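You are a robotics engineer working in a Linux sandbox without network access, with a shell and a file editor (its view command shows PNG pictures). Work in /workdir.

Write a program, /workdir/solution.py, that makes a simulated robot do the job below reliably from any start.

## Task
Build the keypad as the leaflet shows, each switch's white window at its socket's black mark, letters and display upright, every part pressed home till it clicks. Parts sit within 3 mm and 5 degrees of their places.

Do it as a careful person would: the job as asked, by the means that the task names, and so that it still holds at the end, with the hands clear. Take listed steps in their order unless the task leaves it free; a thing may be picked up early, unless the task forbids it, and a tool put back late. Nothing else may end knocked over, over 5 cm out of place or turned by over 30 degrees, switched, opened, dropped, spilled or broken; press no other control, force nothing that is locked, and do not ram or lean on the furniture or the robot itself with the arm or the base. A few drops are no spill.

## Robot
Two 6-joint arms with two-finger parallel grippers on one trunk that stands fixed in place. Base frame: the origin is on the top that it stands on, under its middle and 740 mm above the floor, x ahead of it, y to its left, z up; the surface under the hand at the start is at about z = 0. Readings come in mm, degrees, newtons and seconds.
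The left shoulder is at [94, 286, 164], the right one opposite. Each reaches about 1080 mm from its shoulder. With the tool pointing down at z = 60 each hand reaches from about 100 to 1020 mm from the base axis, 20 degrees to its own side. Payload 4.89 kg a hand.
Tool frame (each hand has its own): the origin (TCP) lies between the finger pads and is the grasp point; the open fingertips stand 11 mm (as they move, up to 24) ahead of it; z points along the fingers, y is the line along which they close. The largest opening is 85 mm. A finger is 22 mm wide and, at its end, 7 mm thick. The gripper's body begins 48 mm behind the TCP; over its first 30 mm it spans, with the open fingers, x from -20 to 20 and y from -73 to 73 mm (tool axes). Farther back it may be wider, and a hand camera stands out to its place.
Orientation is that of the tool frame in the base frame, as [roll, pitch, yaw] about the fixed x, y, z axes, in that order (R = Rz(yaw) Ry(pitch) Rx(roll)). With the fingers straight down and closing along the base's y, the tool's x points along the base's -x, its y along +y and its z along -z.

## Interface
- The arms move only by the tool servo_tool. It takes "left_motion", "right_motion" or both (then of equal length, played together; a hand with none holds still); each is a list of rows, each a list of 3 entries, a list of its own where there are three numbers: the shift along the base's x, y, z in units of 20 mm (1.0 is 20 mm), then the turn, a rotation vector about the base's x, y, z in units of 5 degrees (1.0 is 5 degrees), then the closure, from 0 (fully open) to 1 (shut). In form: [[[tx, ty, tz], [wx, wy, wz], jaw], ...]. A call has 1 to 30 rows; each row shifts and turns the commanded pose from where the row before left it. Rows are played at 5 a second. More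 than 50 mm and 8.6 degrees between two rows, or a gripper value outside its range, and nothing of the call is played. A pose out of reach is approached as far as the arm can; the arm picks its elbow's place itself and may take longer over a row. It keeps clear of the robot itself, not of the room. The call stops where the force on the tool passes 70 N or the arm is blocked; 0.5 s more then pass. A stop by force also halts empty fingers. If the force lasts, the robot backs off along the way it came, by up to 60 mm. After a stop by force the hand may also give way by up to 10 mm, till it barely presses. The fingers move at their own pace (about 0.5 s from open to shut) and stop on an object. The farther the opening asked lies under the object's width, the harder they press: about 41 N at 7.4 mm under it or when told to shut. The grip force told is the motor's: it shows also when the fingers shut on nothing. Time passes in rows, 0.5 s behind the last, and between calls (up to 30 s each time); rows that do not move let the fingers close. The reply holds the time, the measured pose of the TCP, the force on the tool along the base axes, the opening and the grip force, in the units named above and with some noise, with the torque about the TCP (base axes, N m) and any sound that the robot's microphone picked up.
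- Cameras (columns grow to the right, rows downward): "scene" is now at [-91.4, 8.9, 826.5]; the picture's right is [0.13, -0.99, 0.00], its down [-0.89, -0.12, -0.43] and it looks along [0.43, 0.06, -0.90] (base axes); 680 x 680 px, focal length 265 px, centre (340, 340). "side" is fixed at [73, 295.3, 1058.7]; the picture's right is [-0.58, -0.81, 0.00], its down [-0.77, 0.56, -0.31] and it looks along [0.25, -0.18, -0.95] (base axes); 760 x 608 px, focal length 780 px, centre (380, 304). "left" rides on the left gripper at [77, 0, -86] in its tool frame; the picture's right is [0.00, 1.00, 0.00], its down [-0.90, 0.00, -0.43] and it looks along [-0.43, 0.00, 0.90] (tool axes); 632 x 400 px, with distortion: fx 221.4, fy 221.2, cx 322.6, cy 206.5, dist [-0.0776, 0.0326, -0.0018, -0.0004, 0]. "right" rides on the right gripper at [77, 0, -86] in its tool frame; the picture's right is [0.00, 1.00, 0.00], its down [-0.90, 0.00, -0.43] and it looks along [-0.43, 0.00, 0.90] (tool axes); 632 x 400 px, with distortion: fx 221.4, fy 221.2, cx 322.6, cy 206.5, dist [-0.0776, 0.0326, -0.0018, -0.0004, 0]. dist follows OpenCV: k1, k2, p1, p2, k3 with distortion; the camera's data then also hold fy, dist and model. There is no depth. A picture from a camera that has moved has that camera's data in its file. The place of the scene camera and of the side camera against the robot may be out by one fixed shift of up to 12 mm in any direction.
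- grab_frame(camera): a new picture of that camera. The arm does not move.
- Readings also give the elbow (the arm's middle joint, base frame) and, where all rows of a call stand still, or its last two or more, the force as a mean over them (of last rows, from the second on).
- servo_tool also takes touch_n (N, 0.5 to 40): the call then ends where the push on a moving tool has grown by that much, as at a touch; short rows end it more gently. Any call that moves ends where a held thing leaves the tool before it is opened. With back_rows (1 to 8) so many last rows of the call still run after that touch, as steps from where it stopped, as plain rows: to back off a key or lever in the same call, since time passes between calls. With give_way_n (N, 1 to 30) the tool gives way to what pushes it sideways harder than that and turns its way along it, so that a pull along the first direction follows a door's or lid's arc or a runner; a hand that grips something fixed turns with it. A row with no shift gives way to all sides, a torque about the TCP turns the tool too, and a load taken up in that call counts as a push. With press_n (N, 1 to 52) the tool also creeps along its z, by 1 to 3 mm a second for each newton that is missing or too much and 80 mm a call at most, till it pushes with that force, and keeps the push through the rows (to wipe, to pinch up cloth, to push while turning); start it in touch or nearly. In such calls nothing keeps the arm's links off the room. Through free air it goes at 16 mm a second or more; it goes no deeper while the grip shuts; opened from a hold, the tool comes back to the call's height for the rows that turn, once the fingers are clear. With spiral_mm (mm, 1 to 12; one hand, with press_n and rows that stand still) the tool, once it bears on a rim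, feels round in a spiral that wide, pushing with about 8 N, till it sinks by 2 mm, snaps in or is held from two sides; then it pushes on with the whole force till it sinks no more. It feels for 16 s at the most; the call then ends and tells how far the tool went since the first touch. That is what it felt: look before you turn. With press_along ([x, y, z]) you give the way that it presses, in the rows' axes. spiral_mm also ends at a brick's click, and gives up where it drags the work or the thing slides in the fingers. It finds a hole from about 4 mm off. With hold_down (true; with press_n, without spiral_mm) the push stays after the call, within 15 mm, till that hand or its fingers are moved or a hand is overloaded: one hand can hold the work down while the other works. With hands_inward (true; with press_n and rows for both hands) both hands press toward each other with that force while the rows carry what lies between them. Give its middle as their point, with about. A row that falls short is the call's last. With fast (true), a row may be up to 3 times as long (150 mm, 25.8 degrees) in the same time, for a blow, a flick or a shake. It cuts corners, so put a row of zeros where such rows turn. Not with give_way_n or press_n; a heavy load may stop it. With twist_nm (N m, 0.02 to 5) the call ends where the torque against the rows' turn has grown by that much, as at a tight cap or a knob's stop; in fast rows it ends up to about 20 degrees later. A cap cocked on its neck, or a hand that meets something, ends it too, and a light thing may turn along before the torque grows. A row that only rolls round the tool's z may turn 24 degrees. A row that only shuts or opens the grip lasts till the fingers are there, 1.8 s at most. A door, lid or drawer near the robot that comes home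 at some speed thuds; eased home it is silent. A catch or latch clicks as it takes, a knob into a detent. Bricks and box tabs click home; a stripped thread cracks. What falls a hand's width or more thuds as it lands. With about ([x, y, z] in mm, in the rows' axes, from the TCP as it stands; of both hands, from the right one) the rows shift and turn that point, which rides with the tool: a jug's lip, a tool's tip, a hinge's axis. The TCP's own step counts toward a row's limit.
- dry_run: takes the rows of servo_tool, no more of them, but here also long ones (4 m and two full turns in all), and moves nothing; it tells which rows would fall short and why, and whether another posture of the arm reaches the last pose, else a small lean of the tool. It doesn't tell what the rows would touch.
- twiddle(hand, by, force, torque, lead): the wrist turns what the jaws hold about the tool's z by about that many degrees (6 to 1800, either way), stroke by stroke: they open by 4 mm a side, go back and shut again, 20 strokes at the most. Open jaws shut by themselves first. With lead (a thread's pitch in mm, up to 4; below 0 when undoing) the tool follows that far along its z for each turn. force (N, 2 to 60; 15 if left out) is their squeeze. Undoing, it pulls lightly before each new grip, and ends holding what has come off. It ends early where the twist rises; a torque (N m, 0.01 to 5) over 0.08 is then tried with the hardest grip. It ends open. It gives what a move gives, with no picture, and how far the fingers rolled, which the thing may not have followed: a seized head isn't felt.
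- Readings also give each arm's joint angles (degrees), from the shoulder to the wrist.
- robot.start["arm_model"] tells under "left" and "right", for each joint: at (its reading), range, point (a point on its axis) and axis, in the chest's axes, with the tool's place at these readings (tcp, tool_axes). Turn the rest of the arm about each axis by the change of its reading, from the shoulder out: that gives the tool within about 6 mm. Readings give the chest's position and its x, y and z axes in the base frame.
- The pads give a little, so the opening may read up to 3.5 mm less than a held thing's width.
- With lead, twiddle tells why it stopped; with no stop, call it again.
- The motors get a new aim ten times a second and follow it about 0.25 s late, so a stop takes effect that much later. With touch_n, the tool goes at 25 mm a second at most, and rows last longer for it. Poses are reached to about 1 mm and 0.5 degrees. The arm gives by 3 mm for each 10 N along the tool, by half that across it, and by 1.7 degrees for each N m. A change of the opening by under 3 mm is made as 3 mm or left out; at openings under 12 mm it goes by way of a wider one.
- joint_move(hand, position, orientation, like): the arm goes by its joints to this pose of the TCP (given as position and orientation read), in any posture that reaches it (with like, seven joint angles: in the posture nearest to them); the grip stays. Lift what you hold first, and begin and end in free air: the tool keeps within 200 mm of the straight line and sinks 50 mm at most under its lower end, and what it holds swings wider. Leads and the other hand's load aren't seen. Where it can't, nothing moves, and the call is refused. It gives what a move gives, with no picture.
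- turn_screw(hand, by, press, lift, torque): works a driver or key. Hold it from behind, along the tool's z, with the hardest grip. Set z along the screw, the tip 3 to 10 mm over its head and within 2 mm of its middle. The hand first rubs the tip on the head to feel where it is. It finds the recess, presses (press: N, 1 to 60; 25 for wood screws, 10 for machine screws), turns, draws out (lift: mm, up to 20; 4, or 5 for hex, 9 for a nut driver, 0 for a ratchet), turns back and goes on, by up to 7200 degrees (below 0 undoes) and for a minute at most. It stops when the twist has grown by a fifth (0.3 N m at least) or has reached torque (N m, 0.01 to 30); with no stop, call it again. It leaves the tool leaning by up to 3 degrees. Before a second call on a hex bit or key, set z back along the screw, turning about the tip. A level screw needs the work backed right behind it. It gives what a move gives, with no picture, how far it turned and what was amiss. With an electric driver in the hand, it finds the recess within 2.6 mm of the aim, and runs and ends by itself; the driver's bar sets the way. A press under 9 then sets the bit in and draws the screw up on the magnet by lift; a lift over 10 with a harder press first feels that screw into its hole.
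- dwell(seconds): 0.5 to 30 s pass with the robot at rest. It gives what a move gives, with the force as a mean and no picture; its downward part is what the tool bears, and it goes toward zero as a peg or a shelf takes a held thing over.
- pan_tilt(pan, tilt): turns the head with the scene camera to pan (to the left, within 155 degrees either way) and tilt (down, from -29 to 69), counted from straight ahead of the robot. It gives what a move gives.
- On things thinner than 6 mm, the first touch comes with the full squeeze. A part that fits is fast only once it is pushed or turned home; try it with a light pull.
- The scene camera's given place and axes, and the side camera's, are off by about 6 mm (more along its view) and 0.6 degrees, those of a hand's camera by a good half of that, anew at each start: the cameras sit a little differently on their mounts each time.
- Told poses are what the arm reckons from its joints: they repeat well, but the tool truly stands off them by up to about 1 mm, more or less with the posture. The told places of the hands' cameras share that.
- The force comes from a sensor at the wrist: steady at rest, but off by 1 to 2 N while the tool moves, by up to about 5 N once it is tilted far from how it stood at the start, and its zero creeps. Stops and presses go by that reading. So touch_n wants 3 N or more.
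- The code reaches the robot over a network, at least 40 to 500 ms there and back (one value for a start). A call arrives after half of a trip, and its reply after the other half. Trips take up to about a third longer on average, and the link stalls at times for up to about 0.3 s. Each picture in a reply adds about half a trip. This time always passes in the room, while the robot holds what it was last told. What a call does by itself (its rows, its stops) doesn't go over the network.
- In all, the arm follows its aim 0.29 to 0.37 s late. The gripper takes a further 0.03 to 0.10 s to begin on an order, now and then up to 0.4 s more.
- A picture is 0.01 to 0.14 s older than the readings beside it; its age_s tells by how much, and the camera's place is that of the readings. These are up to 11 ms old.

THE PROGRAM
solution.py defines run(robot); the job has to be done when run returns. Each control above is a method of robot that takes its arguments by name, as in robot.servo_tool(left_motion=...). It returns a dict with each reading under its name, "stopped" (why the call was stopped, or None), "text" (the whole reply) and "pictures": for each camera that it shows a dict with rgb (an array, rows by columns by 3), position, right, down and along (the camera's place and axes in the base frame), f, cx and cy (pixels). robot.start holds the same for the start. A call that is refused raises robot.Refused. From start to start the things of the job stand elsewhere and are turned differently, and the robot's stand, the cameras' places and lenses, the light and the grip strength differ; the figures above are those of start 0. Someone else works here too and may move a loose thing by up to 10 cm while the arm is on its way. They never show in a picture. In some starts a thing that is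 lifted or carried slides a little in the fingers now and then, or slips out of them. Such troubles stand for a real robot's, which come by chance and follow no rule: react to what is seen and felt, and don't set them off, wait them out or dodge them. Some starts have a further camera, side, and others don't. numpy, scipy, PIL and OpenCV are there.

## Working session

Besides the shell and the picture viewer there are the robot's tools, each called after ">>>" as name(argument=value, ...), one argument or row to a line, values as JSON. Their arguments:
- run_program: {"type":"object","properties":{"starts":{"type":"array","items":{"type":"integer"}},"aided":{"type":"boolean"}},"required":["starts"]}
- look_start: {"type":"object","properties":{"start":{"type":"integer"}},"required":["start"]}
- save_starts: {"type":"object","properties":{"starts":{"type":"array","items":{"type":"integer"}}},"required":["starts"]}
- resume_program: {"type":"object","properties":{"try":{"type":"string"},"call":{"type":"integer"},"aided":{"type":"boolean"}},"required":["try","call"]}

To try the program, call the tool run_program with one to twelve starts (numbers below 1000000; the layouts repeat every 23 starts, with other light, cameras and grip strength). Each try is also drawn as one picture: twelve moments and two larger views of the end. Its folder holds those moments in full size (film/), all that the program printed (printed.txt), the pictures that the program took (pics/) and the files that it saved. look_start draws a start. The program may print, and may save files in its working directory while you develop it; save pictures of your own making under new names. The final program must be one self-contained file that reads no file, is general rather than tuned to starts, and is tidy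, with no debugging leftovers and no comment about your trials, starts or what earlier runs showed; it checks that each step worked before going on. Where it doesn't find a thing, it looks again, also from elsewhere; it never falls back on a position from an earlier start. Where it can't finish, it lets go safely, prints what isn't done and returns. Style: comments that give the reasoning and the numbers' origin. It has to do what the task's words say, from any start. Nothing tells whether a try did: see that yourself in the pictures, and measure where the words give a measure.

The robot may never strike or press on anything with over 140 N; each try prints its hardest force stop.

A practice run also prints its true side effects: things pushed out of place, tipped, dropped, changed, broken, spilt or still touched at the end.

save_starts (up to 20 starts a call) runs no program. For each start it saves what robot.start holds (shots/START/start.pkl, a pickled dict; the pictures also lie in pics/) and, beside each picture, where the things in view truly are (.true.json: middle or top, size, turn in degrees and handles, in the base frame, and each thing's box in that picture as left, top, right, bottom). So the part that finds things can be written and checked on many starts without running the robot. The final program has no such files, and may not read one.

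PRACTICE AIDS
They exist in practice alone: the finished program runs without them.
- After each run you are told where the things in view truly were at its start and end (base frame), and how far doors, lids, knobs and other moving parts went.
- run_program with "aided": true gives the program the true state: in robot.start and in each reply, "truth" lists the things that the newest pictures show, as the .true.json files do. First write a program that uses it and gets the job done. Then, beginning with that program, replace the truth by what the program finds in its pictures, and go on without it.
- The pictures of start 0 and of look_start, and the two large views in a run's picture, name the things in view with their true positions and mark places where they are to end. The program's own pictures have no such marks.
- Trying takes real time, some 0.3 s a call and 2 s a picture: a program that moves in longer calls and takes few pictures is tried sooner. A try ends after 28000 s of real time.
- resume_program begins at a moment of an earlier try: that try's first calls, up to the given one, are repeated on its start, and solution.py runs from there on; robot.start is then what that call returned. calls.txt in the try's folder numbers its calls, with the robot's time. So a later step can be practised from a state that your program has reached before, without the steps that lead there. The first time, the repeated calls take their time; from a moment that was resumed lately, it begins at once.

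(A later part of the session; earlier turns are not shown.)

```bash
cd /workdir; cat src/40_bench.py src/50_hands.py
```

```text
# ------------------------------------------------- the bench, the leaflet and the case
# The case's frame lies on its plate, x along the row of keys and y toward the display, which is
# also the side of the sockets' black marks. All sizes were measured in hand-camera pictures.

PLATE_Z = 21.9
SOCKETS = [(side * 24 + 19.05 * k, -19.0) for side, first in ((-1, -3), (1, 0)) for k in range(first, first + 4)]
DISPLAY_AT, SHAFTS = (0.0, 24.0), [(-99.0, 20.0), (99.0, 20.0)]
FRAME_HALF, FRAME_HEIGHT, SHAFT_HEIGHT = (23.3, 13.0), 3.0, 13.3        # the display's frame; the knobs' shafts

# The leaflet's frame lies in the middle of its foot, x toward the wall. Its sheet leans back.
SHEET_WIDTH, SHEET_HEIGHT, STAND_DEPTH = 424.0, 314.0, 195.0
SHEET = pose(turn=(0, -61, 0)) @ pose((SHEET_HEIGHT / 2, 0, 0))
SHEET_EDGES = apply(SHEET, rectangle_edges((0, 0, 0), (SHEET_HEIGHT / 2, SHEET_WIDTH / 2), 14, True))


def tint(rgb):
    """Colour without brightness: the logarithms of red and of blue over green."""
    levels = np.log(np.asarray(rgb, np.float32) + 6)
    return levels[..., [0, 2]] - levels[..., 1:2]


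def find_bench(view):
    """The bench top's least and greatest x and y: as far as its colour goes on."""
    xs, ys = np.arange(-400, 1100, 5.0), np.arange(-1100, 1100, 5.0)
    colours = tint(view.sample(cv2.blur(view.rgb, (3, 3)), grid(xs, ys, 0)))
    inner_x, inner_y = (xs > 100) & (xs < 400), np.abs(ys) < 550
    wood = norm(colours - np.median(colours[inner_y][:, inner_x], axis=(0, 1)), axis=-1) < 0.15
    xs, ys = xs[wood[inner_y].mean(0) > 0.25], ys[wood[:, inner_x].mean(1) > 0.25]
    return np.array([[xs[0], ys[0]], [xs[-1], ys[-1]]])


def match_leaflet(views, middle, reach, yaws, cell):
    """The pose near middle at which the sheet's outline has paper inside it and something darker outside.

    Gives it with the mean contrast (a logarithm, 0.3 at most).
    """
    spots, inward = SHEET_EDGES[::2, 0], 10 * (SHEET_EDGES[::2, 2] - SHEET_EDGES[::2, 0])
    steps = np.arange(-reach, reach + 1, cell)
    places = grid(middle[0] + steps, middle[1] + steps, 0).reshape(-1, 1, 3)
    images = [np.log(cv2.GaussianBlur(view.pale(), (0, 0), 1) + 6) for view in views]
    best = (None, -np.inf)
    for yaw in yaws:
        contrasts = []
        for view, image in zip(views, images):
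            seen = view.sees(apply(level(*middle[:2], 0, yaw), spots), border=15) | (view.hand is None)
            inside, outside = (view.sample(image, places + apply(level(0, 0, 0, yaw), (spots + side * inward)[seen]))
                               for side in (cell, -cell)) if seen.any() else np.zeros((2, len(places), 0))
            contrasts.append(np.clip(inside - outside, -0.3, 0.3))
        scores = np.hstack(contrasts).sum(1) / max(np.hstack(contrasts).shape[1], 20)
        if scores.max() > best[1]:
            best = (level(*places[scores.argmax(), 0], yaw), scores.max())
    return best


def match_case(view, middle, reach, yaws, cell, boxes=()):
    """The case's pose within reach of middle, from its pattern seen from above, and the match (0 to 1)."""
    spots = grid(np.arange(-136, 137, cell), np.arange(-56, 57, cell), 0)[..., :2]
    pattern = np.full(spots.shape[:2], 0.55, np.float32)
    patches = [((0, 0), (125, 46), 0.2), ((0, 0), (121, 42), 1), (DISPLAY_AT, (23, 13), 0.15)]
    for at, half, shade in patches + [(socket, (7.1, 7.1), 0.15) for socket in SOCKETS]:
        pattern[np.all(np.abs(spots - at) <= half, -1)] = shade
    count = int((reach + 140) / cell)
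    steps = cell * np.arange(-count, count + 1)
    plane = grid(middle[0] + steps, middle[1] + steps, PLATE_Z)
    top = view.sample(view.pale(), plane)
    seen = view.sees(plane.reshape(-1, 3), boxes).reshape(top.shape)
    if not seen.any():
        return None, 0.0
    usual = float(np.median(top[seen]))
    top[~seen] = usual
    top += np.random.default_rng(0).normal(0, 0.03 * usual, top.shape).astype(np.float32)   # blank areas match nothing
    top, pattern = (cv2.GaussianBlur(image, (0, 0), 1) for image in (top, pattern))
    best = (None, 0.0)
    for yaw in yaws:
        turned = cv2.warpAffine(top, cv2.getRotationMatrix2D((count, count), float(yaw), 1), top.shape,
                                borderValue=usual)
        _, score, _, corner = cv2.minMaxLoc(cv2.matchTemplate(turned, pattern, cv2.TM_CCOEFF_NORMED))
        if score > best[1]:
            x, y = steps[list(corner)] - spots[0, 0]
            best = (level(*middle[:2], PLATE_Z, yaw) @ pose((x, y, 0)), score)
    return best


class Room:
    """What is known to stand on the bench."""

    def __init__(self):
        self.bench = self.leaflet = self.case = None
        self.doubt = 45.0       # how far off the leaflet may be; at first only the head's camera has seen it
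        self.spots = []         # loose parts and trays
        self.fitted = {}        # for a place on the plate, the half sizes of what is fitted there

    def tall_boxes(self):
        """Things that stand in the way of arms and of eyes."""
        if self.leaflet is None:
            return list(MAST)
        gap, half_width = 8 + self.doubt, SHEET_WIDTH / 2
        return MAST + [Box(self.leaflet @ SHEET @ pose((0, 0, -10)), (SHEET_HEIGHT / 2 + 3, half_width, 12), gap=gap),
                       Box(self.leaflet @ pose((STAND_DEPTH - 65, 0, 60)), (65, half_width, 60), gap=gap),
                       Box(pose((self.bench[1, 0] + 200, 0, 0)), (200, 2000, 2000), gap=30)]      # the wall

    def fittings(self):
        """What stands on the case's plate."""
        sizes = {DISPLAY_AT: (*np.subtract(FRAME_HALF, 0.3), FRAME_HEIGHT - 0.1),
                 **dict.fromkeys(SHAFTS, (3, 3, SHAFT_HEIGHT))}
        return [Box(self.case @ pose((*at, 0)), half, gap=1.5) for at, half in [*sizes.items(), *self.fitted.items()]]

    def case_box(self):
        return Box(self.case @ pose((0, 0, -PLATE_Z / 2)), (125, 46, PLATE_Z / 2), gap=1.5)

    def boxes(self, but=None):
        on_case = [] if self.case is None else [self.case_box(), *self.fittings()]
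        return self.tall_boxes() + on_case + [spot.box() for spot in self.spots if spot is not but]

    def case_edges(self, eye=None):
        """Edges of the white plate, of its empty sockets and, for a given eye, round the display's frame."""
        edges = [rectangle_edges((0, 0, 0), (121, 42), 6, True)]
        edges += [rectangle_edges((*at, 0), (7.1, 7.1), 3.5, False) for at in SOCKETS if at not in self.fitted]
        if eye is not None:
            foot = rectangle_edges((*DISPLAY_AT, 0), FRAME_HALF, 3.5, False)
            faces_away = ((apply(inv(self.case), eye) - foot[:, 0]) * (foot[:, 2] - foot[:, 0])).sum(1) < 0
            edges.append(foot + FRAME_HEIGHT * faces_away[:, None, None] * UP)
        return np.concatenate(edges)

    def shows(self, view, points, border=8):
        """Which points on the bench a picture shows well enough to find a part there."""
        shown = np.all((points[:, :2] > self.bench[0] - 15) & (points[:, :2] < self.bench[1]), 1)
        shown &= norm(points - view.eye, axis=1) < min(600, 2.4 * view.eye[2])
        covers = [Box(box.frame, box.half + 2) for box in self.fittings()]
        shown[shown] = view.sees(points[shown], self.tall_boxes() + covers, border)
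        return shown


# ---------------------------------------------------------------------- the hands

PARKED = np.array([-145.0, 380, 330, 0, 90, 0])     # swung back, its shoulder clear of the work
AJAR = 30.0                                         # the opening of an empty hand on its way
TRAVEL_FLOOR = 30.0                                 # over any loose part, known or not
TRAVEL_SPARE = 12.0                                 # a moving arm strays from its line


class Hands:
    """Moves one arm at a time, the other being parked, and takes the pictures.

    Every move starts from the measured pose, so errors of the commanded one never add up.
    """

    def __init__(self, robot, room):
        self.robot, self.room, self.reply = robot, room, robot.start
        self.asked = dict.fromkeys(HANDS, AJAR)
        self.mount = dict.fromkeys(HANDS, np.eye(4))
        self.load = dict.fromkeys(HANDS)        # a held part's middle (tool frame) and radius
        self.snaps = 0
        self.active = None
        self.random = np.random.default_rng(0)

    def tool(self, hand):
        turn = Rotation.from_euler("xyz", self.reply[hand + "_orientation"], degrees=True)
        return pose(self.reply[hand + "_position"], turn.as_rotvec(degrees=True))

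    def posture(self, hand):
        return posture_of(hand, self.tool(hand))

    def width(self, hand):
        return min(self.reply[hand + "_grip_width"], WIDEST)

    def force(self, hand):
        return np.array(self.reply[hand + "_ft_force"], float)

    def rows(self, hand, path):
        steps = [change(a, b) for a, b in zip([self.tool(hand), *path], path)]
        return [[(shift / 20).tolist(), (turn / 5).tolist(), 1 - self.asked[hand] / WIDEST] for shift, turn in steps]

    def send(self, hand, rows, **options):
        """Plays rows as they are; False if they were stopped or fell short."""
        try:
            self.reply = self.robot.servo_tool(**{hand + "_motion": rows}, **options)
        except self.robot.Refused as refusal:
            raise Setback(f"a move was refused: {refusal}") from refusal
        lines = self.reply["text"].splitlines()
        self.snaps += any(line.startswith("heard") and "snap" in line for line in lines)
        if self.reply["stopped"] and "touch" not in self.reply["stopped"] or "out of reach" in self.reply["text"]: say("    stop:", self.reply["stopped"], [l[:200] for l in lines if "out of reach" in l])  # dev
        return not self.reply["stopped"] and "out of reach" not in self.reply["text"]

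    def play(self, hand, path, still=1, **options):
        """Goes through the poses, a row each, or more where they lie too far apart for one."""
        path = [tool for a, b in zip([self.tool(hand), *path], path) for tool in line(a, b, 48, 8.4)]
        rows = self.rows(hand, path + path[-1:] * still)
        return all(self.send(hand, rows[first:first + 30], **options) for first in range(0, len(rows), 30))

    def slide(self, hand, goal, step=15.0, still=1, **options):
        """Goes to a pose in a straight line."""
        return self.play(hand, line(self.tool(hand), goal, step, 6), still, **options)

    def shift(self, hand, by, step=15.0, still=1, **options):
        return self.slide(hand, moved(self.tool(hand), by), step, still, **options)

    def grip(self, hand, opening):
        self.asked[hand] = float(opening)
        self.play(hand, [self.tool(hand)], still=2)

    def settle(self, hand, goal, within=0.25):
        """Goes to a near pose exactly. The joints ignore steps under 1 mm, so corrections go by way of a bob."""
        self.slide(hand, goal)
        for _ in range(3):
            shift, turn = change(self.tool(hand), goal)
            if norm(shift[:2]) < within and abs(shift[2]) < 3 * within and norm(turn) < 0.4:
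                break
            self.play(hand, [moved(goal, 3 * UP), moved(goal, 3 * UP), goal])

    # -- ways through free air

    def room_at(self, hand, postures, opening=None, floor=TRAVEL_FLOOR, boxes=None):
        """clearance() among the things in the room; the other arm counts as parked once work has begun."""
        other = OTHER[hand]
        standing = arm_boxes(other, PARKED if self.active else self.posture(other), self.width(other))
        boxes = self.room.boxes() if boxes is None else boxes
        opening = self.width(hand) if opening is None else opening
        return clearance(hand, postures, opening, boxes + standing, floor, self.load[hand])

    def route(self, hand, end, spare):
        """Postures from here to end with straight, clear ways between them, or None."""
        start = self.posture(hand)
        at_ends = self.room_at(hand, [start, end])

        def is_clear(a, b):
            way = np.linspace(a, b, int(norm((b - a) * POSTURE_MM) / 20) + 2)
            from_ends = norm((way[:, None] - [start, end]) * POSTURE_MM, axis=-1)
            needed = np.minimum(spare, (at_ends - 1.5 + 0.1 * from_ends).min(1))    # tight ends are eased away from
            return all(np.all(self.room_at(hand, way[k::4]) >= needed[k::4]) for k in (2, 0, 1, 3) if k < len(way))

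        def raised(posture, height):
            return np.r_[posture[:2], max(height, posture[2]), posture[3:]]

        def detours():
            yield []
            for height in (90, 130, 200, 290, 380):
                yield [raised(start, height), raised(end, height)]
            for spread in np.linspace(0.1, 1, 250):
                ahead, height = self.random.uniform((200, 70), (650, 380))
                ways = [p + spread * self.random.uniform(size=6) * ([p[0], ahead, height, 0, 90, p[5]] - p)
                        + spread * self.random.normal(size=6) * [12, 0, 0, 0, 0, 25] for p in (start, end)]
                yield ways[:1] + [np.r_[(start[0] + end[0]) / 2, ahead, height, 0, 90, (start[5] + end[5]) / 2]] * (
                    self.random.uniform() < 0.5) + ways[1:]

        if at_ends[1] < -1:
            return None
        for vias in detours():
            postures = [start, *vias, end]
            if all(is_clear(a, b) for a, b in zip(postures, postures[1:])):
                for k in range(len(vias), 0, -1):
                    if is_clear(postures[k - 1], postures[k + 1]):
                        del postures[k]
                return postures
        return None

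    def legs(self, hand, postures):
        """The poses of each straight way, a row apart: 45 mm and 8 degrees, less when low."""
        legs = []
        for a, b in zip(postures, postures[1:]):
            tools = Skeleton(hand, np.linspace(a, b, 9)).tools
            stride = 45 if min(a[2], b[2]) > 110 else 30
            rows = max(max(norm(shift) / stride, norm(turn) / 8) for shift, turn in map(change, tools, tools[1:]))
            legs.append(list(Skeleton(hand, np.linspace(a, b, int(8 * rows) + 2)[1:]).tools))
        return legs

    def plan(self, hand, goal, beyond=()):
        """Legs to goal that the robot agrees to, with the poses beyond it, or None."""
        for spare in (TRAVEL_SPARE, 2.5 * TRAVEL_SPARE):
            postures = self.route(hand, posture_of(hand, goal), spare)
            if postures is None:
                say("    no route", hand, self.posture(hand).round(), posture_of(hand, goal).round(), self.room_at(hand, [self.posture(hand), posture_of(hand, goal)]))  # dev
                break
            legs = self.legs(hand, postures)
            skip = sum(map(len, legs)) // (28 - len(legs) - len(beyond)) + 1
            path = [tool for leg in legs for tool in leg[::-skip][::-1]] + list(beyond)
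            answer = self.robot.dry_run(**{hand + "_motion": self.rows(hand, path)})
            if "fall short" not in answer["text"]:
                return legs
            say("    dry run:", len(path), answer["text"][:200], posture_of(hand, goal).round(), self.room_at(hand, [posture_of(hand, goal)]))  # dev
        return None

    def follow(self, hand, legs):
        for leg in legs:
            self.play(hand, leg, still=int(leg is legs[-1]))
            if self.reply["stopped"] or norm(change(self.tool(hand), leg[-1])[0]) > 8:
                raise Setback(f"the {hand} arm did not get there ({self.reply['stopped'] or 'out of reach'})")

    def go(self, hand, goal):
        legs = self.plan(hand, goal)
        if legs is None:
            raise Setback(f"the {hand} arm has no clear way")
        self.follow(hand, legs)

    def park(self, hand):
        if norm((self.posture(hand) - PARKED) * POSTURE_MM) > 50:
            self.go(hand, Skeleton(hand, PARKED).tools[0])

    def use(self, hand):
        if self.active:
            self.park(self.active if self.active != hand else OTHER[hand])
        self.active = hand

    # -- looking

    def picture(self, camera):
        picture = self.robot.grab_frame(camera=camera)["pictures"][camera]
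        arms = [box for hand in HANDS for box in arm_boxes(hand, self.posture(hand), self.width(hand))]
        if camera not in HANDS:
            return View(picture, blockers=arms)
        lens = apply(self.tool(camera), LENS)
        if self.load[camera]:
            arms.append(Box(self.tool(camera) @ pose(self.load[camera][0]), (0, 0, 0), self.load[camera][1]))
        return View(picture, self.mount[camera], [box for box in arms if box.distance(lens) > 8], camera,
                    self.tool(camera))

    def viewpoints(self, hand, point, distance, lean, avoid, off_axis):
        """Free tool poses from which the hand's camera sees a point, the best first.

        lean is the wanted turn of the tool about its y; at 25 the camera looks straight down.
        The point lies off_axis degrees from the tool's z toward the fingers, which begin at 35.
        Directions of view near those in avoid are put last.
        """
        sight = apply(pose(turn=(0, -off_axis, 0)), UP)
        tools, costs = [], []
        for farther, leaning, yaw in itertools.product((1, 1.15, 1.4, 1.8), (0, 20, -20, 40, 60), range(0, 360, 20)):
            tool = level(*point, yaw) @ pose(turn=(0, lean + leaning, 0)) @ FINGERS_DOWN
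            tools.append(tool @ pose(-LENS - farther * distance * sight))
            alike = max([tool[:3, :3] @ sight @ (point - eye) / norm(point - eye) for eye in avoid], default=-1)
            apart = np.degrees(np.arccos(np.clip(alike, -1, 1)))
            costs.append(1000 * (farther - 1) + 8 * abs(leaning) + 15 * max(0, 40 - apart))
        postures = np.array([posture_of(hand, tool) for tool in tools])
        room = self.room_at(hand, postures)
        costs += 0.2 * norm((postures - self.posture(hand)) * POSTURE_MM, axis=1) - 8 * np.minimum(room, 15)
        around = point + 12 * np.array([[1, 0, 0], [-1, 0, 0], [0, 1, 0], [0, -1, 0]])
        for k in np.argsort(costs):
            if room[k] > 2:
                boxes = self.room.tall_boxes() + arm_boxes(hand, postures[k], 0)[:4]
                if not any(box.hides(apply(tools[k], LENS), around).any() for box in boxes):
                    yield tools[k]

    def look(self, point, distance, lean, off_axis, avoid=(), hands=None):
        """A picture of a point, taken by the first of the hands that gets a view of it, or None."""
        point = np.array(point, float)
        for hand in hands or self.nearest_first(point):
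            for tool in itertools.islice(self.viewpoints(hand, point, distance, lean, avoid, off_axis), 6):
                self.use(hand)
                legs = self.plan(hand, tool)
                if legs:
                    self.follow(hand, legs)
                    return self.picture(hand)
        return None

    def nearest_first(self, point):
        """The arm on the point's side comes first; near the middle, the one at work."""
        lead = {"left": 120, "right": -120, None: 0}[self.active]
        return HANDS if point[1] + lead > 0 else HANDS[::-1]
```

```bash
cd /workdir; cat src/60_parts.py src/65_find.py
```

```text
# --------------------------------------------------------------- what the parts look like
# A part's frame lies under the middle of its foot; y points to a switch's window and to the top of
# any lettering, so a part in its place has the case's axes. Sizes come from close-up pictures.

BODY, LIGHT, DARK, CYAN = range(4)          # paints

# Outlines of the bold sans-serif capitals, 141 units high; a bar sets a hole apart.
LETTERS = {
    "A": "113,0 101,36 47,36 35,0 5,0 56,141 91,141 142,0|74,119 54,58 94,58",
    "D": "139,72 131,33 107,9 71,0 14,0 14,141 65,141 97,137 120,123 134,101"
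         "|110,72 107,92 98,106 83,115 64,118 43,118 43,23 68,23 85,26 98,36 107,52",
    "F": "43,118 43,74 115,74 115,52 43,52 43,0 14,0 14,141 118,141 118,118",
    "H": "104.6,0 104.6,60.4 43.2,60.4 43.2,0 13.7,0 13.7,140.9 43.2,140.9 43.2,84.8 104.6,84.8 104.6,140.9 "
         "134.1,140.9 134.1,0",
    "J": "52,-2 33,0 19,8 9,20 3,38 32,42 39,26 53,21 66,27 70,44 70,118 42,118 42,141 100,141 100,45 97,25 87,10 72,1",
    "K": "111,0 61,65 43,51 43,0 14,0 14,141 43,141 43,77 107,141 141,141 81,81 146,0",
    "L": "14,0 14,141 43,141 43,23 119,23 119,0",
    "S": "129,41 125,22 113,9 94,1 68,-2 44,0 26,8 13,20 6,37 34,41 39,32 46,25 69,20 92,25 100,39 96,49 86,55 "
         "62,62 40,68 28,73 20,80 14,90 12,104 16,120 27,133 44,140 69,143 92,141 108,135 119,124 125,108 96,104 "
         "87,118 68,122 48,118 41,105 44,96 52,90 75,84 104,76 118,68 126,56"}


def block(x0, x1, y0, y1, z):
    return np.array([[x0, y0, z], [x1, y0, z], [x1, y1, z], [x0, y1, z]], float)


def square(width, z):
    return block(-width / 2, width / 2, -width / 2, width / 2, z)


def circle(diameter, z, count=16):
    angles = np.linspace(0, 2 * np.pi, count, endpoint=False)
    return np.c_[diameter / 2 * np.cos(angles), diameter / 2 * np.sin(angles), np.full(count, z)]


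def lettering(letter, z):
    """A letter 7.5 mm high, centred on the cap."""
    loops = [np.array([spot.split(",") for spot in loop.split()], float) for loop in LETTERS[letter].split("|")]
    middle = (loops[0].min(0) + loops[0].max(0)) / 2
    return [np.c_[(loop - middle) * 7.5 / 141, np.full(len(loop), z)] for loop in loops]


class Shape:
    """A part as a stack of convex solids with flat faces, and the tilts at which it can lie still."""

    def __init__(self, kind, solids, marks, tilts, round_=False, letter=None):
        """solids: (lower outline, upper outline, paint). marks: (outlines, paint, the solid that bears it)."""
        self.kind, self.tilts, self.round, self.letter = kind, tilts, round_, letter
        faces = []
        for number, (low, high, paint) in enumerate(solids):
            sides = [np.array([low[k - 1], low[k], high[k], high[k - 1]]) for k in range(len(low))]
            faces += [([face], paint, number) for face in sides + [low[::-1], high]]
        faces += marks
        self.paints, self.solid = (np.array([face[k] for face in faces]) for k in (1, 2))
        self.levels = np.array([[low[0, 2], high[0, 2]] for low, high, _ in solids])
        self.corners = np.concatenate([loop for face in faces for loop in face[0]])
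        ends = iter(np.cumsum([0] + [len(loop) for face in faces for loop in face[0]]))
        self.loops = [[slice(start := next(ends), start + len(loop)) for loop in face[0]] for face in faces]
        self.anchors = np.array([face[0][0][0] for face in faces])
        areas = np.array([np.cross(face[0][0], np.roll(face[0][0], -1, 0)).sum(0) for face in faces])
        self.normals = areas * np.where(np.arange(len(faces)) < len(faces) - len(marks), 1,
                                        np.sign((areas * self.anchors).sum(1)))[:, None]
        self.middle = np.array([0, 0, self.corners[:, 2].max() / 2])
        self.half = np.abs(self.corners - self.middle).max(0)
        self.radius = norm(self.corners - self.middle, axis=1).max()

    def faces_seen(self, eye):
        """The faces turned to an eye (part frame), the farthest solid's first."""
        front = np.flatnonzero(((eye - self.anchors) * self.normals).sum(1) > 0)
        away = np.maximum(self.levels[:, 0] - eye[2], eye[2] - self.levels[:, 1])
        return front[np.argsort(-away[self.solid[front]], kind="stable")]

    def lowest(self, frame):
        return apply(frame, self.corners)[:, 2].min()

    def at_rest(self, middle, yaw, tilt, spin):
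        return level(*middle, yaw) @ pose(turn=(0, tilt, 0)) @ level(0, 0, 0, spin) @ pose(-self.middle)


# A switch stands on its thin pin, and falls over easily onto one of its flanks.
SWITCH = Shape("switch",
               [(circle(4, 0, 6), circle(4, 3.4, 6), BODY), (square(13.7, 3.4), square(13.7, 8), BODY),
                (square(15.6, 8), square(15.6, 9), BODY), (square(14.6, 9), square(14, 12.6), BODY),
                (square(14, 12.6), square(12.4, 14.6), BODY), (square(3, 14.6), square(3, 18.1), DARK)],
               [([block(-4, 4, 3.6, 6, 14.6)], LIGHT, 4),
                ([np.array([[-4, 7.25, 9.9], [4, 7.25, 9.9], [4, 7.05, 12.6], [-4, 7.05, 12.6]])], LIGHT, 3),
                ([block(-2.1, 2.1, -0.65, 0.65, 18.2)], LIGHT, 5), ([block(-0.65, 0.65, -2.1, 2.1, 18.2)], LIGHT, 5)],
               (0, 32, 77, 101, 144))
DISPLAY = Shape("display", [(block(-20, 20, -10, 10, 0), block(-20, 20, -10, 10, 12), BODY)],
                [([block(-16.2, 16.2, -7, -4.5, 12)], CYAN, 0), ([block(-15.3, 15.3, -1.3, 4.9, 12)], LIGHT, 0)],
                (0, 90, 180))
KNOB = Shape("knob", [(circle(21.8, 0), circle(21.8, 15), BODY), (circle(21.8, 15), circle(19.8, 16), BODY)],
             [([circle(6.5, 0)[::-1] - [0, 0, 0.01]], DARK, 0)], (0, 90, 180), round_=True)


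def cap(letter, paint):
    return Shape("cap", [(square(18, 0), square(16.4, 8), BODY), (square(16.4, 8), square(13.4, 12), BODY)],
                 [(lettering(letter, 12.1), paint, 1), ([square(5, -0.01)], DARK, 0)], (0, 100, 180), letter=letter)


CAPS = {"blue": cap("A", LIGHT), "white": cap("S", DARK), "pink": cap("D", LIGHT), "yellow": cap("F", DARK),
        "green": cap("H", LIGHT), "red": cap("J", LIGHT), "orange": cap("K", DARK), "purple": cap("L", LIGHT)}
HUES = {"red": 3, "orange": 22, "yellow": 42, "green": 122, "teal": 178, "blue": 222, "purple": 268, "pink": 335}


def shapes_of(colour):
    """The kit's shapes in a colour. The knobs' gold is too near yellow and orange to tell by hue."""
    shapes = [SWITCH] * (colour in HUES) + [KNOB] * (colour in ("yellow", "orange")) + [DISPLAY] * (colour == "black")
    return shapes + ([CAPS[colour]] if colour in CAPS else [])


# How each kind goes in, as felt with the wrist. home: its foot's height over the plate when it has
# clicked. rest: how far over home it stands in its place unpressed. rim: the same if it misses.
# grip: how far up the part the fingertips stay, clear of the plate and the frame. aside: their
# shift toward the case's +x, which keeps the 22 mm wide fingers off the neighbour fitted before.
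Seat = namedtuple("Seat", "home rest rim grip aside")
SEATS = {"switch": Seat(-8.0, 1.5, 5.2, 9.4, 1.5), "cap": Seat(6.8, 1.1, 3.6, 3.0, 2.8),
         "display": Seat(0.0, 1.3, 3.0, 5.0, 0.0), "knob": Seat(2.0, 1.5, 11.0, 5.0, 0.0)}

# The leaflet's steps in their order; keys are counted from the left, the display being on top.
Step = namedtuple("Step", "name colour shape at")
STEPS = ([Step(f"the {colour} switch", colour, SWITCH, at) for colour, at in
          zip(("red", "yellow", "green", "blue", "purple", "orange", "teal", "pink"), SOCKETS)]
         + [Step("the display", "black", DISPLAY, DISPLAY_AT)]
         + [Step(f"the {colour} cap", colour, shape, at) for (colour, shape), at in zip(CAPS.items(), SOCKETS)]
         + [Step(f"the {side} knob", "yellow", KNOB, at) for side, at in zip(HANDS, SHAFTS)])


# ------------------------------------------------------------------- finding the parts

WOOD_TINT = np.array([0.165, -0.23])        # of the bench, against the white plate
TRAY_HALF = np.array([78.5, 22.5, 7.0])


class Blob:
    """A patch of a picture that stands out from the wood."""

    def __init__(self, view, colour, pixels, is_cut):
        self.colour, self.is_cut = colour, is_cut
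        self.hull = cv2.convexHull(pixels.astype(np.float32))[:, 0]
        self.place = view.on_plane(middle_of(self.hull), 9)[0]
        self.range = norm(self.place - view.eye)
        # Its size across the line of sight, in mm; half a pixel all round belongs to it too.
        rays = view.rays(np.concatenate([self.hull + step for step in itertools.product((-0.5, 0.5), repeat=2)]))
        outline = Box.rod(view.eye, self.place, 0).local(view.eye + rays * self.range)[:, :2].astype(np.float32)
        self.narrow, self.long = sorted(cv2.minAreaRect(outline)[1])
        self.fill = len(pixels) / (cv2.contourArea(self.hull) + cv2.arcLength(self.hull, True) / 2 + 1)
        self.frame = None       # a tray's pose


def middle_of(outline):
    moments = cv2.moments(cv2.convexHull(outline.astype(np.float32)))
    return np.array([moments["m10"], moments["m01"]]) / moments["m00"] if moments["m00"] else outline.mean(0)


def hue_of(rgb, white):
    balanced = np.float32(rgb / np.exp([white[0], 0, white[1]]))
    return cv2.cvtColor(balanced.reshape(-1, 1, 3), cv2.COLOR_RGB2HSV)[:, 0, 0].reshape(balanced.shape[:-1])


def colour_masks(view, white):
    """Which pixels are coloured, grey, dark and bluish. white is the camera's tint of the white plate."""
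    smooth = cv2.GaussianBlur(view.rgb.astype(np.float32), (0, 0), 0.6)
    # Glare greys the wood and shadows darken it, so grey and dark are judged against the 100 mm around.
    small = cv2.resize(view.rgb, None, fx=0.25, fy=0.25, interpolation=cv2.INTER_AREA)
    span = 2 * int(np.clip(50 * view.focal[0] / view.eye[2] / 4, 2, 20)) + 1
    around = cv2.resize(cv2.medianBlur(small, span), view.rgb.shape[1::-1])
    tints = tint(smooth) - white
    woodiness, usual = (t @ WOOD_TINT / (WOOD_TINT @ WOOD_TINT) for t in (tints, tint(around) - white))
    is_coloured = norm(tints - np.clip(woodiness, 0, 1.6)[..., None] * WOOD_TINT, axis=-1) > 0.24
    is_grey = ~is_coloured & (woodiness < 0.48 * np.clip(usual, 0.6, 1.1))
    is_dark = ~is_coloured & (smooth[..., 0] < 0.42 * around[..., 0])
    return is_coloured, is_grey, is_dark, is_coloured & (np.abs(hue_of(smooth, white) - 220) < 55)


def find_blobs(view, white, room):
    """The blobs on the bench and on the case that have the size of a part or of a foam tray."""
    rows, columns = view.rgb.shape[:2]
    ground = view.on_plane(grid(np.arange(1, columns + 2, 3.0), np.arange(1, rows + 2, 3.0), 0)[..., :2], 2)
    near = room.shows(view, ground, border=-3)
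    beside_case = near & ~Box(room.case @ pose((0, 0, -11)), (127, 48, 13)).hides(view.eye, ground)
    near, beside_case = (np.kron(m.reshape(-1, (columns + 3) // 3), np.ones((3, 3), bool))[:rows, :columns]
                         for m in (near, beside_case))
    is_coloured, is_grey, is_dark, is_bluish = colour_masks(view, white)
    blobs = []
    # The black display comes with its grey and bluish glints and its cyan bar.
    for colour, mask, usable, least, most in (("black", is_grey | is_dark | is_bluish, beside_case, 26, 58),
                                              (None, is_coloured, near, 11, 40),
                                              ("white", is_grey & ~is_dark, beside_case, 13, 36)):
        rim = cv2.erode(usable.astype(np.uint8), np.ones((3, 3)), borderValue=0) == 0
        _, labels, stats, _ = cv2.connectedComponentsWithStats((mask & usable).astype(np.uint8))
        for number in sorted(np.flatnonzero(stats[1:, 4] >= 14) + 1, key=lambda k: -stats[k, 4]):
            x, y, width, height, _ = stats[number]
            pixels = np.argwhere(labels[y:y + height, x:x + width] == number)[:, ::-1] + [x, y]
            inside = pixels[:, 1], pixels[:, 0]
            blob = Blob(view, colour, pixels, rim[inside].any())
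            if colour is None:
                hue = hue_of(view.rgb[inside].mean(0), white)
                blob.colour = min(HUES, key=lambda name: abs(wrapped(hue - HUES[name])))
            if colour == "black" and (is_dark[inside].mean() < 0.15 or is_bluish[inside].mean() > 0.45):
                continue
            if least < blob.long < most and blob.narrow > 9 and blob.fill > 0.4:
                # A glint on a part, or the fringe where it meets the wood, is no part of its own.
                if all(norm(blob.place - other.place) > max(14, other.long / 2) for other in blobs if other.frame is None):
                    blobs.append(blob)
            elif colour == "white" and not blob.is_cut:
                middle, sides, yaw = cv2.minAreaRect(view.on_plane(blob.hull, 12)[:, :2].astype(np.float32))
                if np.all(np.abs(sorted(sides, reverse=True) - 2 * TRAY_HALF[:2] - 4) < 13):
                    blob.colour, blob.place = "tray", np.r_[middle, TRAY_HALF[2]]
                    blob.frame = level(*blob.place, yaw + 90 * (sides[0] < sides[1]))
                    blobs.append(blob)
    return blobs


class Patch:
    """The piece of a picture round a part, to be compared with drawings of that part."""

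    FINE = 4        # drawings are made this many times finer than the picture

    def __init__(self, view, outline, span=60):
        """outline: pixels that bound the part. span: the most pixels to work with."""
        self.view, self.middle = view, middle_of(outline)
        extent = np.ptp(outline, axis=0)
        self.scale = min(1.0, span / (1.3 * extent.max() + 8))
        self.size = np.ceil((1.3 * extent + 8) * self.scale).astype(int)
        self.corner = np.round((outline.min(0) + outline.max(0) - self.size / self.scale) / 2)
        warp = np.c_[np.eye(2) / self.scale, self.corner]
        smooth = cv2.GaussianBlur(view.rgb.astype(np.float32), (0, 0), 0.6 / self.scale)
        image = cv2.warpAffine(smooth, warp, tuple(self.size), flags=cv2.INTER_LINEAR | cv2.WARP_INVERSE_MAP,
                               borderMode=cv2.BORDER_REPLICATE)
        self.blur = np.hypot(0.6, 0.7 * self.scale)          # ours and the lens's
        inside = np.zeros(self.size[::-1], np.uint8)
        cv2.fillConvexPoly(inside, np.round((outline - self.corner) * self.scale).astype(np.int32), 1)
        body = np.median(image[inside > 0], axis=0)
        inside = cv2.dilate(inside, cv2.getStructuringElement(cv2.MORPH_ELLIPSE, (5, 5)))
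        behind = cv2.inpaint(np.round(image).astype(np.uint8), inside, 2, cv2.INPAINT_TELEA)
        behind = np.where(inside[..., None], behind, image)
        unit = np.percentile(image.max(2), 90)
        self.image, self.behind = image.reshape(-1, 3) / unit, behind.reshape(-1, 3) / unit
        self.paints = np.array([body / unit, (1, 1, 1), (0.3, 0.3, 0.3), (0.35, 0.75, 0.9)])
        self.contrast = ((self.image - self.behind) ** 2).sum()
        self.cell = np.kron(np.arange(self.size.prod()).reshape(self.size[::-1]), np.ones((self.FINE,) * 2, int)).ravel()

    @classmethod
    def around(cls, view, shape, frame, margin):
        """The patch where a part is expected, give or take margin pixels."""
        pixels = view.project(apply(frame, shape.corners))
        grown = np.concatenate([pixels + step for step in circle(2 * margin, 0, 8)[:, :2]])
        return cls(view, cv2.convexHull(grown.astype(np.float32))[:, 0])

    def misfit(self, shape, frame):
        """Picture less drawing. Light and glints vary, so each face takes the colour that fits it best."""
        faces = shape.faces_seen(apply(inv(frame), self.view.eye))
        pixels = ((self.view.project(apply(frame, shape.corners)) - self.corner) * self.scale + 0.5) * self.FINE - 0.5
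        pixels = np.round(16 * pixels).astype(np.int32)
        canvas = np.zeros(self.size[::-1] * self.FINE, np.uint8)
        for number, face in enumerate(faces, 1):
            cv2.fillPoly(canvas, [pixels[loop] for loop in shape.loops[face]], number, shift=4)
        count = len(faces) + 1
        cover = np.bincount(self.cell * count + canvas.ravel(), minlength=len(self.image) * count)
        cover = cover.astype(np.float32).reshape(*self.size[::-1], count) / self.FINE ** 2
        cover = cv2.GaussianBlur(cover, (5, 5), self.blur).reshape(-1, count)
        wanted, cover, usual = self.image - cover[:, :1] * self.behind, cover[:, 1:], self.paints[shape.paints[faces]]
        pull = 1.0      # a face keeps to its paint as if a pixel more of it had been seen
        colours = np.linalg.solve(cover.T @ cover + pull * np.eye(count - 1), cover.T @ wanted + pull * usual)
        self.drawing = self.image - wanted + cover @ colours  # dev
        strain = np.zeros((len(shape.paints), 3))
        strain[faces] = np.sqrt(pull) * (colours - usual)
        return np.r_[wanted - cover @ colours, strain].ravel()


def refine(shape, patches, frame, slack, axes=np.eye(4), rounds=6):
    """Improves a part's pose against the patches (Levenberg-Marquardt); gives it with its cost.

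    slack: how far it may shift along and turn about the axes before that costs as much as noise.
    """
    middle, slack = apply(frame, shape.middle), np.array(slack, float)
    free = np.flatnonzero(slack)
    nudge = np.array([0.2, 0.2, 0.2, 1.5, 1.5, 1.5])

    def placed(x):
        step = pose(axes[:3, :3] @ x[:3] + middle, axes[:3, :3] @ x[3:])
        return step @ pose(-middle) @ frame

    def misfit(x):      # 0.15: a pixel's noise, allowing for what neighbouring pixels share
        return np.concatenate([patch.misfit(shape, placed(x)) for patch in patches] + [0.15 * x[free] / slack[free]])

    x = np.zeros(6)
    errors = misfit(x)
    for _ in range(rounds):
        slopes = np.array([(misfit(x + nudge * np.eye(6)[k]) - misfit(x - nudge * np.eye(6)[k])) / 2 for k in free])
        step = np.zeros(6)
        step[free] = -np.linalg.solve(slopes @ slopes.T + 1e-4 * np.eye(len(free)), slopes @ errors) * nudge[free]
        tries = [(misfit(x + share * step), share) for share in (0.4, 1, 2.2)]
        better, share = min(tries, key=lambda t: t[0] @ t[0])
        gain = 1 - (better @ better) / (errors @ errors)
        if gain > 0:
            x, errors = x + share * step, better
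        if gain < 0.003:
            break
    return placed(x), errors @ errors


def centred(shape, frame, patches):
    """The frame shifted so that the part's outline has its middle where the patches have theirs."""
    system, right = 1e-3 * np.eye(3), np.zeros(3)
    for patch in patches:
        view = patch.view
        drawn, seen = view.rays([middle_of(view.project(apply(frame, shape.corners))), patch.middle])
        across = np.eye(3) - np.outer(seen, seen)
        system += across
        right += across @ (seen - drawn) * norm(apply(frame, shape.middle) - view.eye)
    return moved(frame, np.linalg.solve(system, right))


def track(views, shape, frame, slack, axes=np.eye(4)):
    """A part's pose near where it is expected, and the share of what is there that it leaves unexplained."""
    for margin in (2.5, 0.5):
        patches = [Patch.around(view, shape, frame, margin) for view in views]
        frame, cost = refine(shape, patches, frame, slack, axes)
    track.debug = patches  # dev
    return frame, cost / sum(patch.contrast for patch in patches)


def uprightness(view, letter, frame):
    """About 1 if the letter on a cap stands as the frame says, and -1 if it stands on its head.

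    H and S differ from themselves turned half round by a fraction of a pixel. What is left when the
    turned picture is taken from the picture shows just that, whatever the blur and the light.
    """
    steps = np.linspace(-5, 5, 41)
    spots = grid(steps * 0.85, steps, 12.1)
    canvas = np.zeros((400, 400), np.float32)       # 25 pixels to the mm
    cv2.fillPoly(canvas, [np.int32(16 * (25 * loop[:, :2] + 199.5)) for loop in lettering(letter, 0)], 1, shift=4)
    canvas = cv2.GaussianBlur(canvas, (0, 0), 25 * 0.4)
    brightness = view.rgb.mean(2)
    left, top = np.maximum(view.project(apply(frame, spots)).min((0, 1)).astype(int) - 8, 0)

    def photo(shift):
        pixels = view.project(apply(frame, spots + [*shift, 0])) - [left, top]
        return map_coordinates(brightness[top:top + 70, left:left + 70], pixels.T[::-1], order=3, mode="nearest")

    def drawing(shift):
        return map_coordinates(canvas, (25 * (spots[..., :2] + shift) + 199.5).T[::-1], order=1)

    def halves(sample):
        """What stays and what changes in a half turn about the best middle, light's slope apart."""
        def changing(x):
            image = sample(x[:2]) + (spots[..., :2] @ x[2:]).T
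            return (image - image[::-1, ::-1]).ravel()
        fit = least_squares(changing, np.full(4, 0.01))
        image = sample(fit.x[:2])
        return (image + image[::-1, ::-1] - 2 * image.mean()).ravel(), fit.fun

    (even, odd), (drawn_even, drawn_odd) = halves(photo), halves(drawing)
    return (odd @ drawn_odd / (drawn_odd @ drawn_odd)) / (even @ drawn_even / (drawn_even @ drawn_even))


def recognise(sightings, colour):
    """What a blob is and how it lies, from (view, blob) in two pictures or more.

    Gives the shape, its frame, the share left unexplained, and by what share the next best answer
    fits worse.
    """
    rough, exact = ([Patch(view, blob.hull, span) for view, blob in sightings] for span in (26, 60))
    place = sightings[0][1].place
    trials = []
    for shape in shapes_of(colour):
        place = apply(centred(shape, shape.at_rest(place, 0, 0, 0), rough), shape.middle)
        for tilt in shape.tilts:
            tipped = tilt % 180 > 0
            spins = (0, 90, 180, 270) if tipped and not shape.round else (0,)
            yaws = range(0, 360, 18) if tipped or not shape.round else (0,)
            frames = [centred(shape, shape.at_rest(place, yaw, tilt, spin), rough) for yaw in yaws for spin in spins]
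            costs = [sum((patch.misfit(shape, frame) ** 2).sum() for patch in rough) for frame in frames]
            trials += [(shape, frames[k]) for k in np.argsort(costs)[:3]]
    slack = (9, 9, 9, 2, 2, 90)
    trials = [(shape, *refine(shape, rough, frame, (9, 9, 9, 0, 0, 90), rounds=3)) for shape, frame in trials]
    trials = [(shape, *refine(shape, exact, frame, slack, rounds=3))
              for shape, frame, _ in sorted(trials, key=lambda t: t[2])[:5]]
    shape, frame, cost = min(trials, key=lambda t: t[2])
    leads = [c / cost - 1 for s, f, c in trials if s is not shape or f[:3, 2] @ frame[:3, 2] < 0.95]
    recognise.debug = exact, [(t[0].kind, round(tilt_of(t[1])), round(t[2] / cost, 2)) for t in trials]  # dev

    exact = [Patch.around(view, shape, frame, 0.5) for view, _ in sightings]
    is_even = shape.letter in ("H", "S")
    spins = (0,) if shape.round else (0, 180) if shape is DISPLAY else (0, 90) if is_even else (0, 90, 180, 270)
    turns = sorted((refine(shape, exact, frame @ level(0, 0, 0, spin), slack) for spin in spins), key=lambda t: t[1])
    frame, cost = turns[0]
    if tilt_of(frame) < 45:         # of a part that has to be stood up first, the spin does not matter yet
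        leads += [c / cost - 1 for _, c in turns[1:]]
        if is_even:
            upright = np.mean([np.clip(uprightness(view, shape.letter, frame), -1, 1) for view, _ in sightings])
            frame = frame @ level(0, 0, 0, 180 * (upright < 0))
            leads.append(abs(upright))
    return shape, frame, cost / sum(patch.contrast for patch in exact), min(leads, default=1.0)
```

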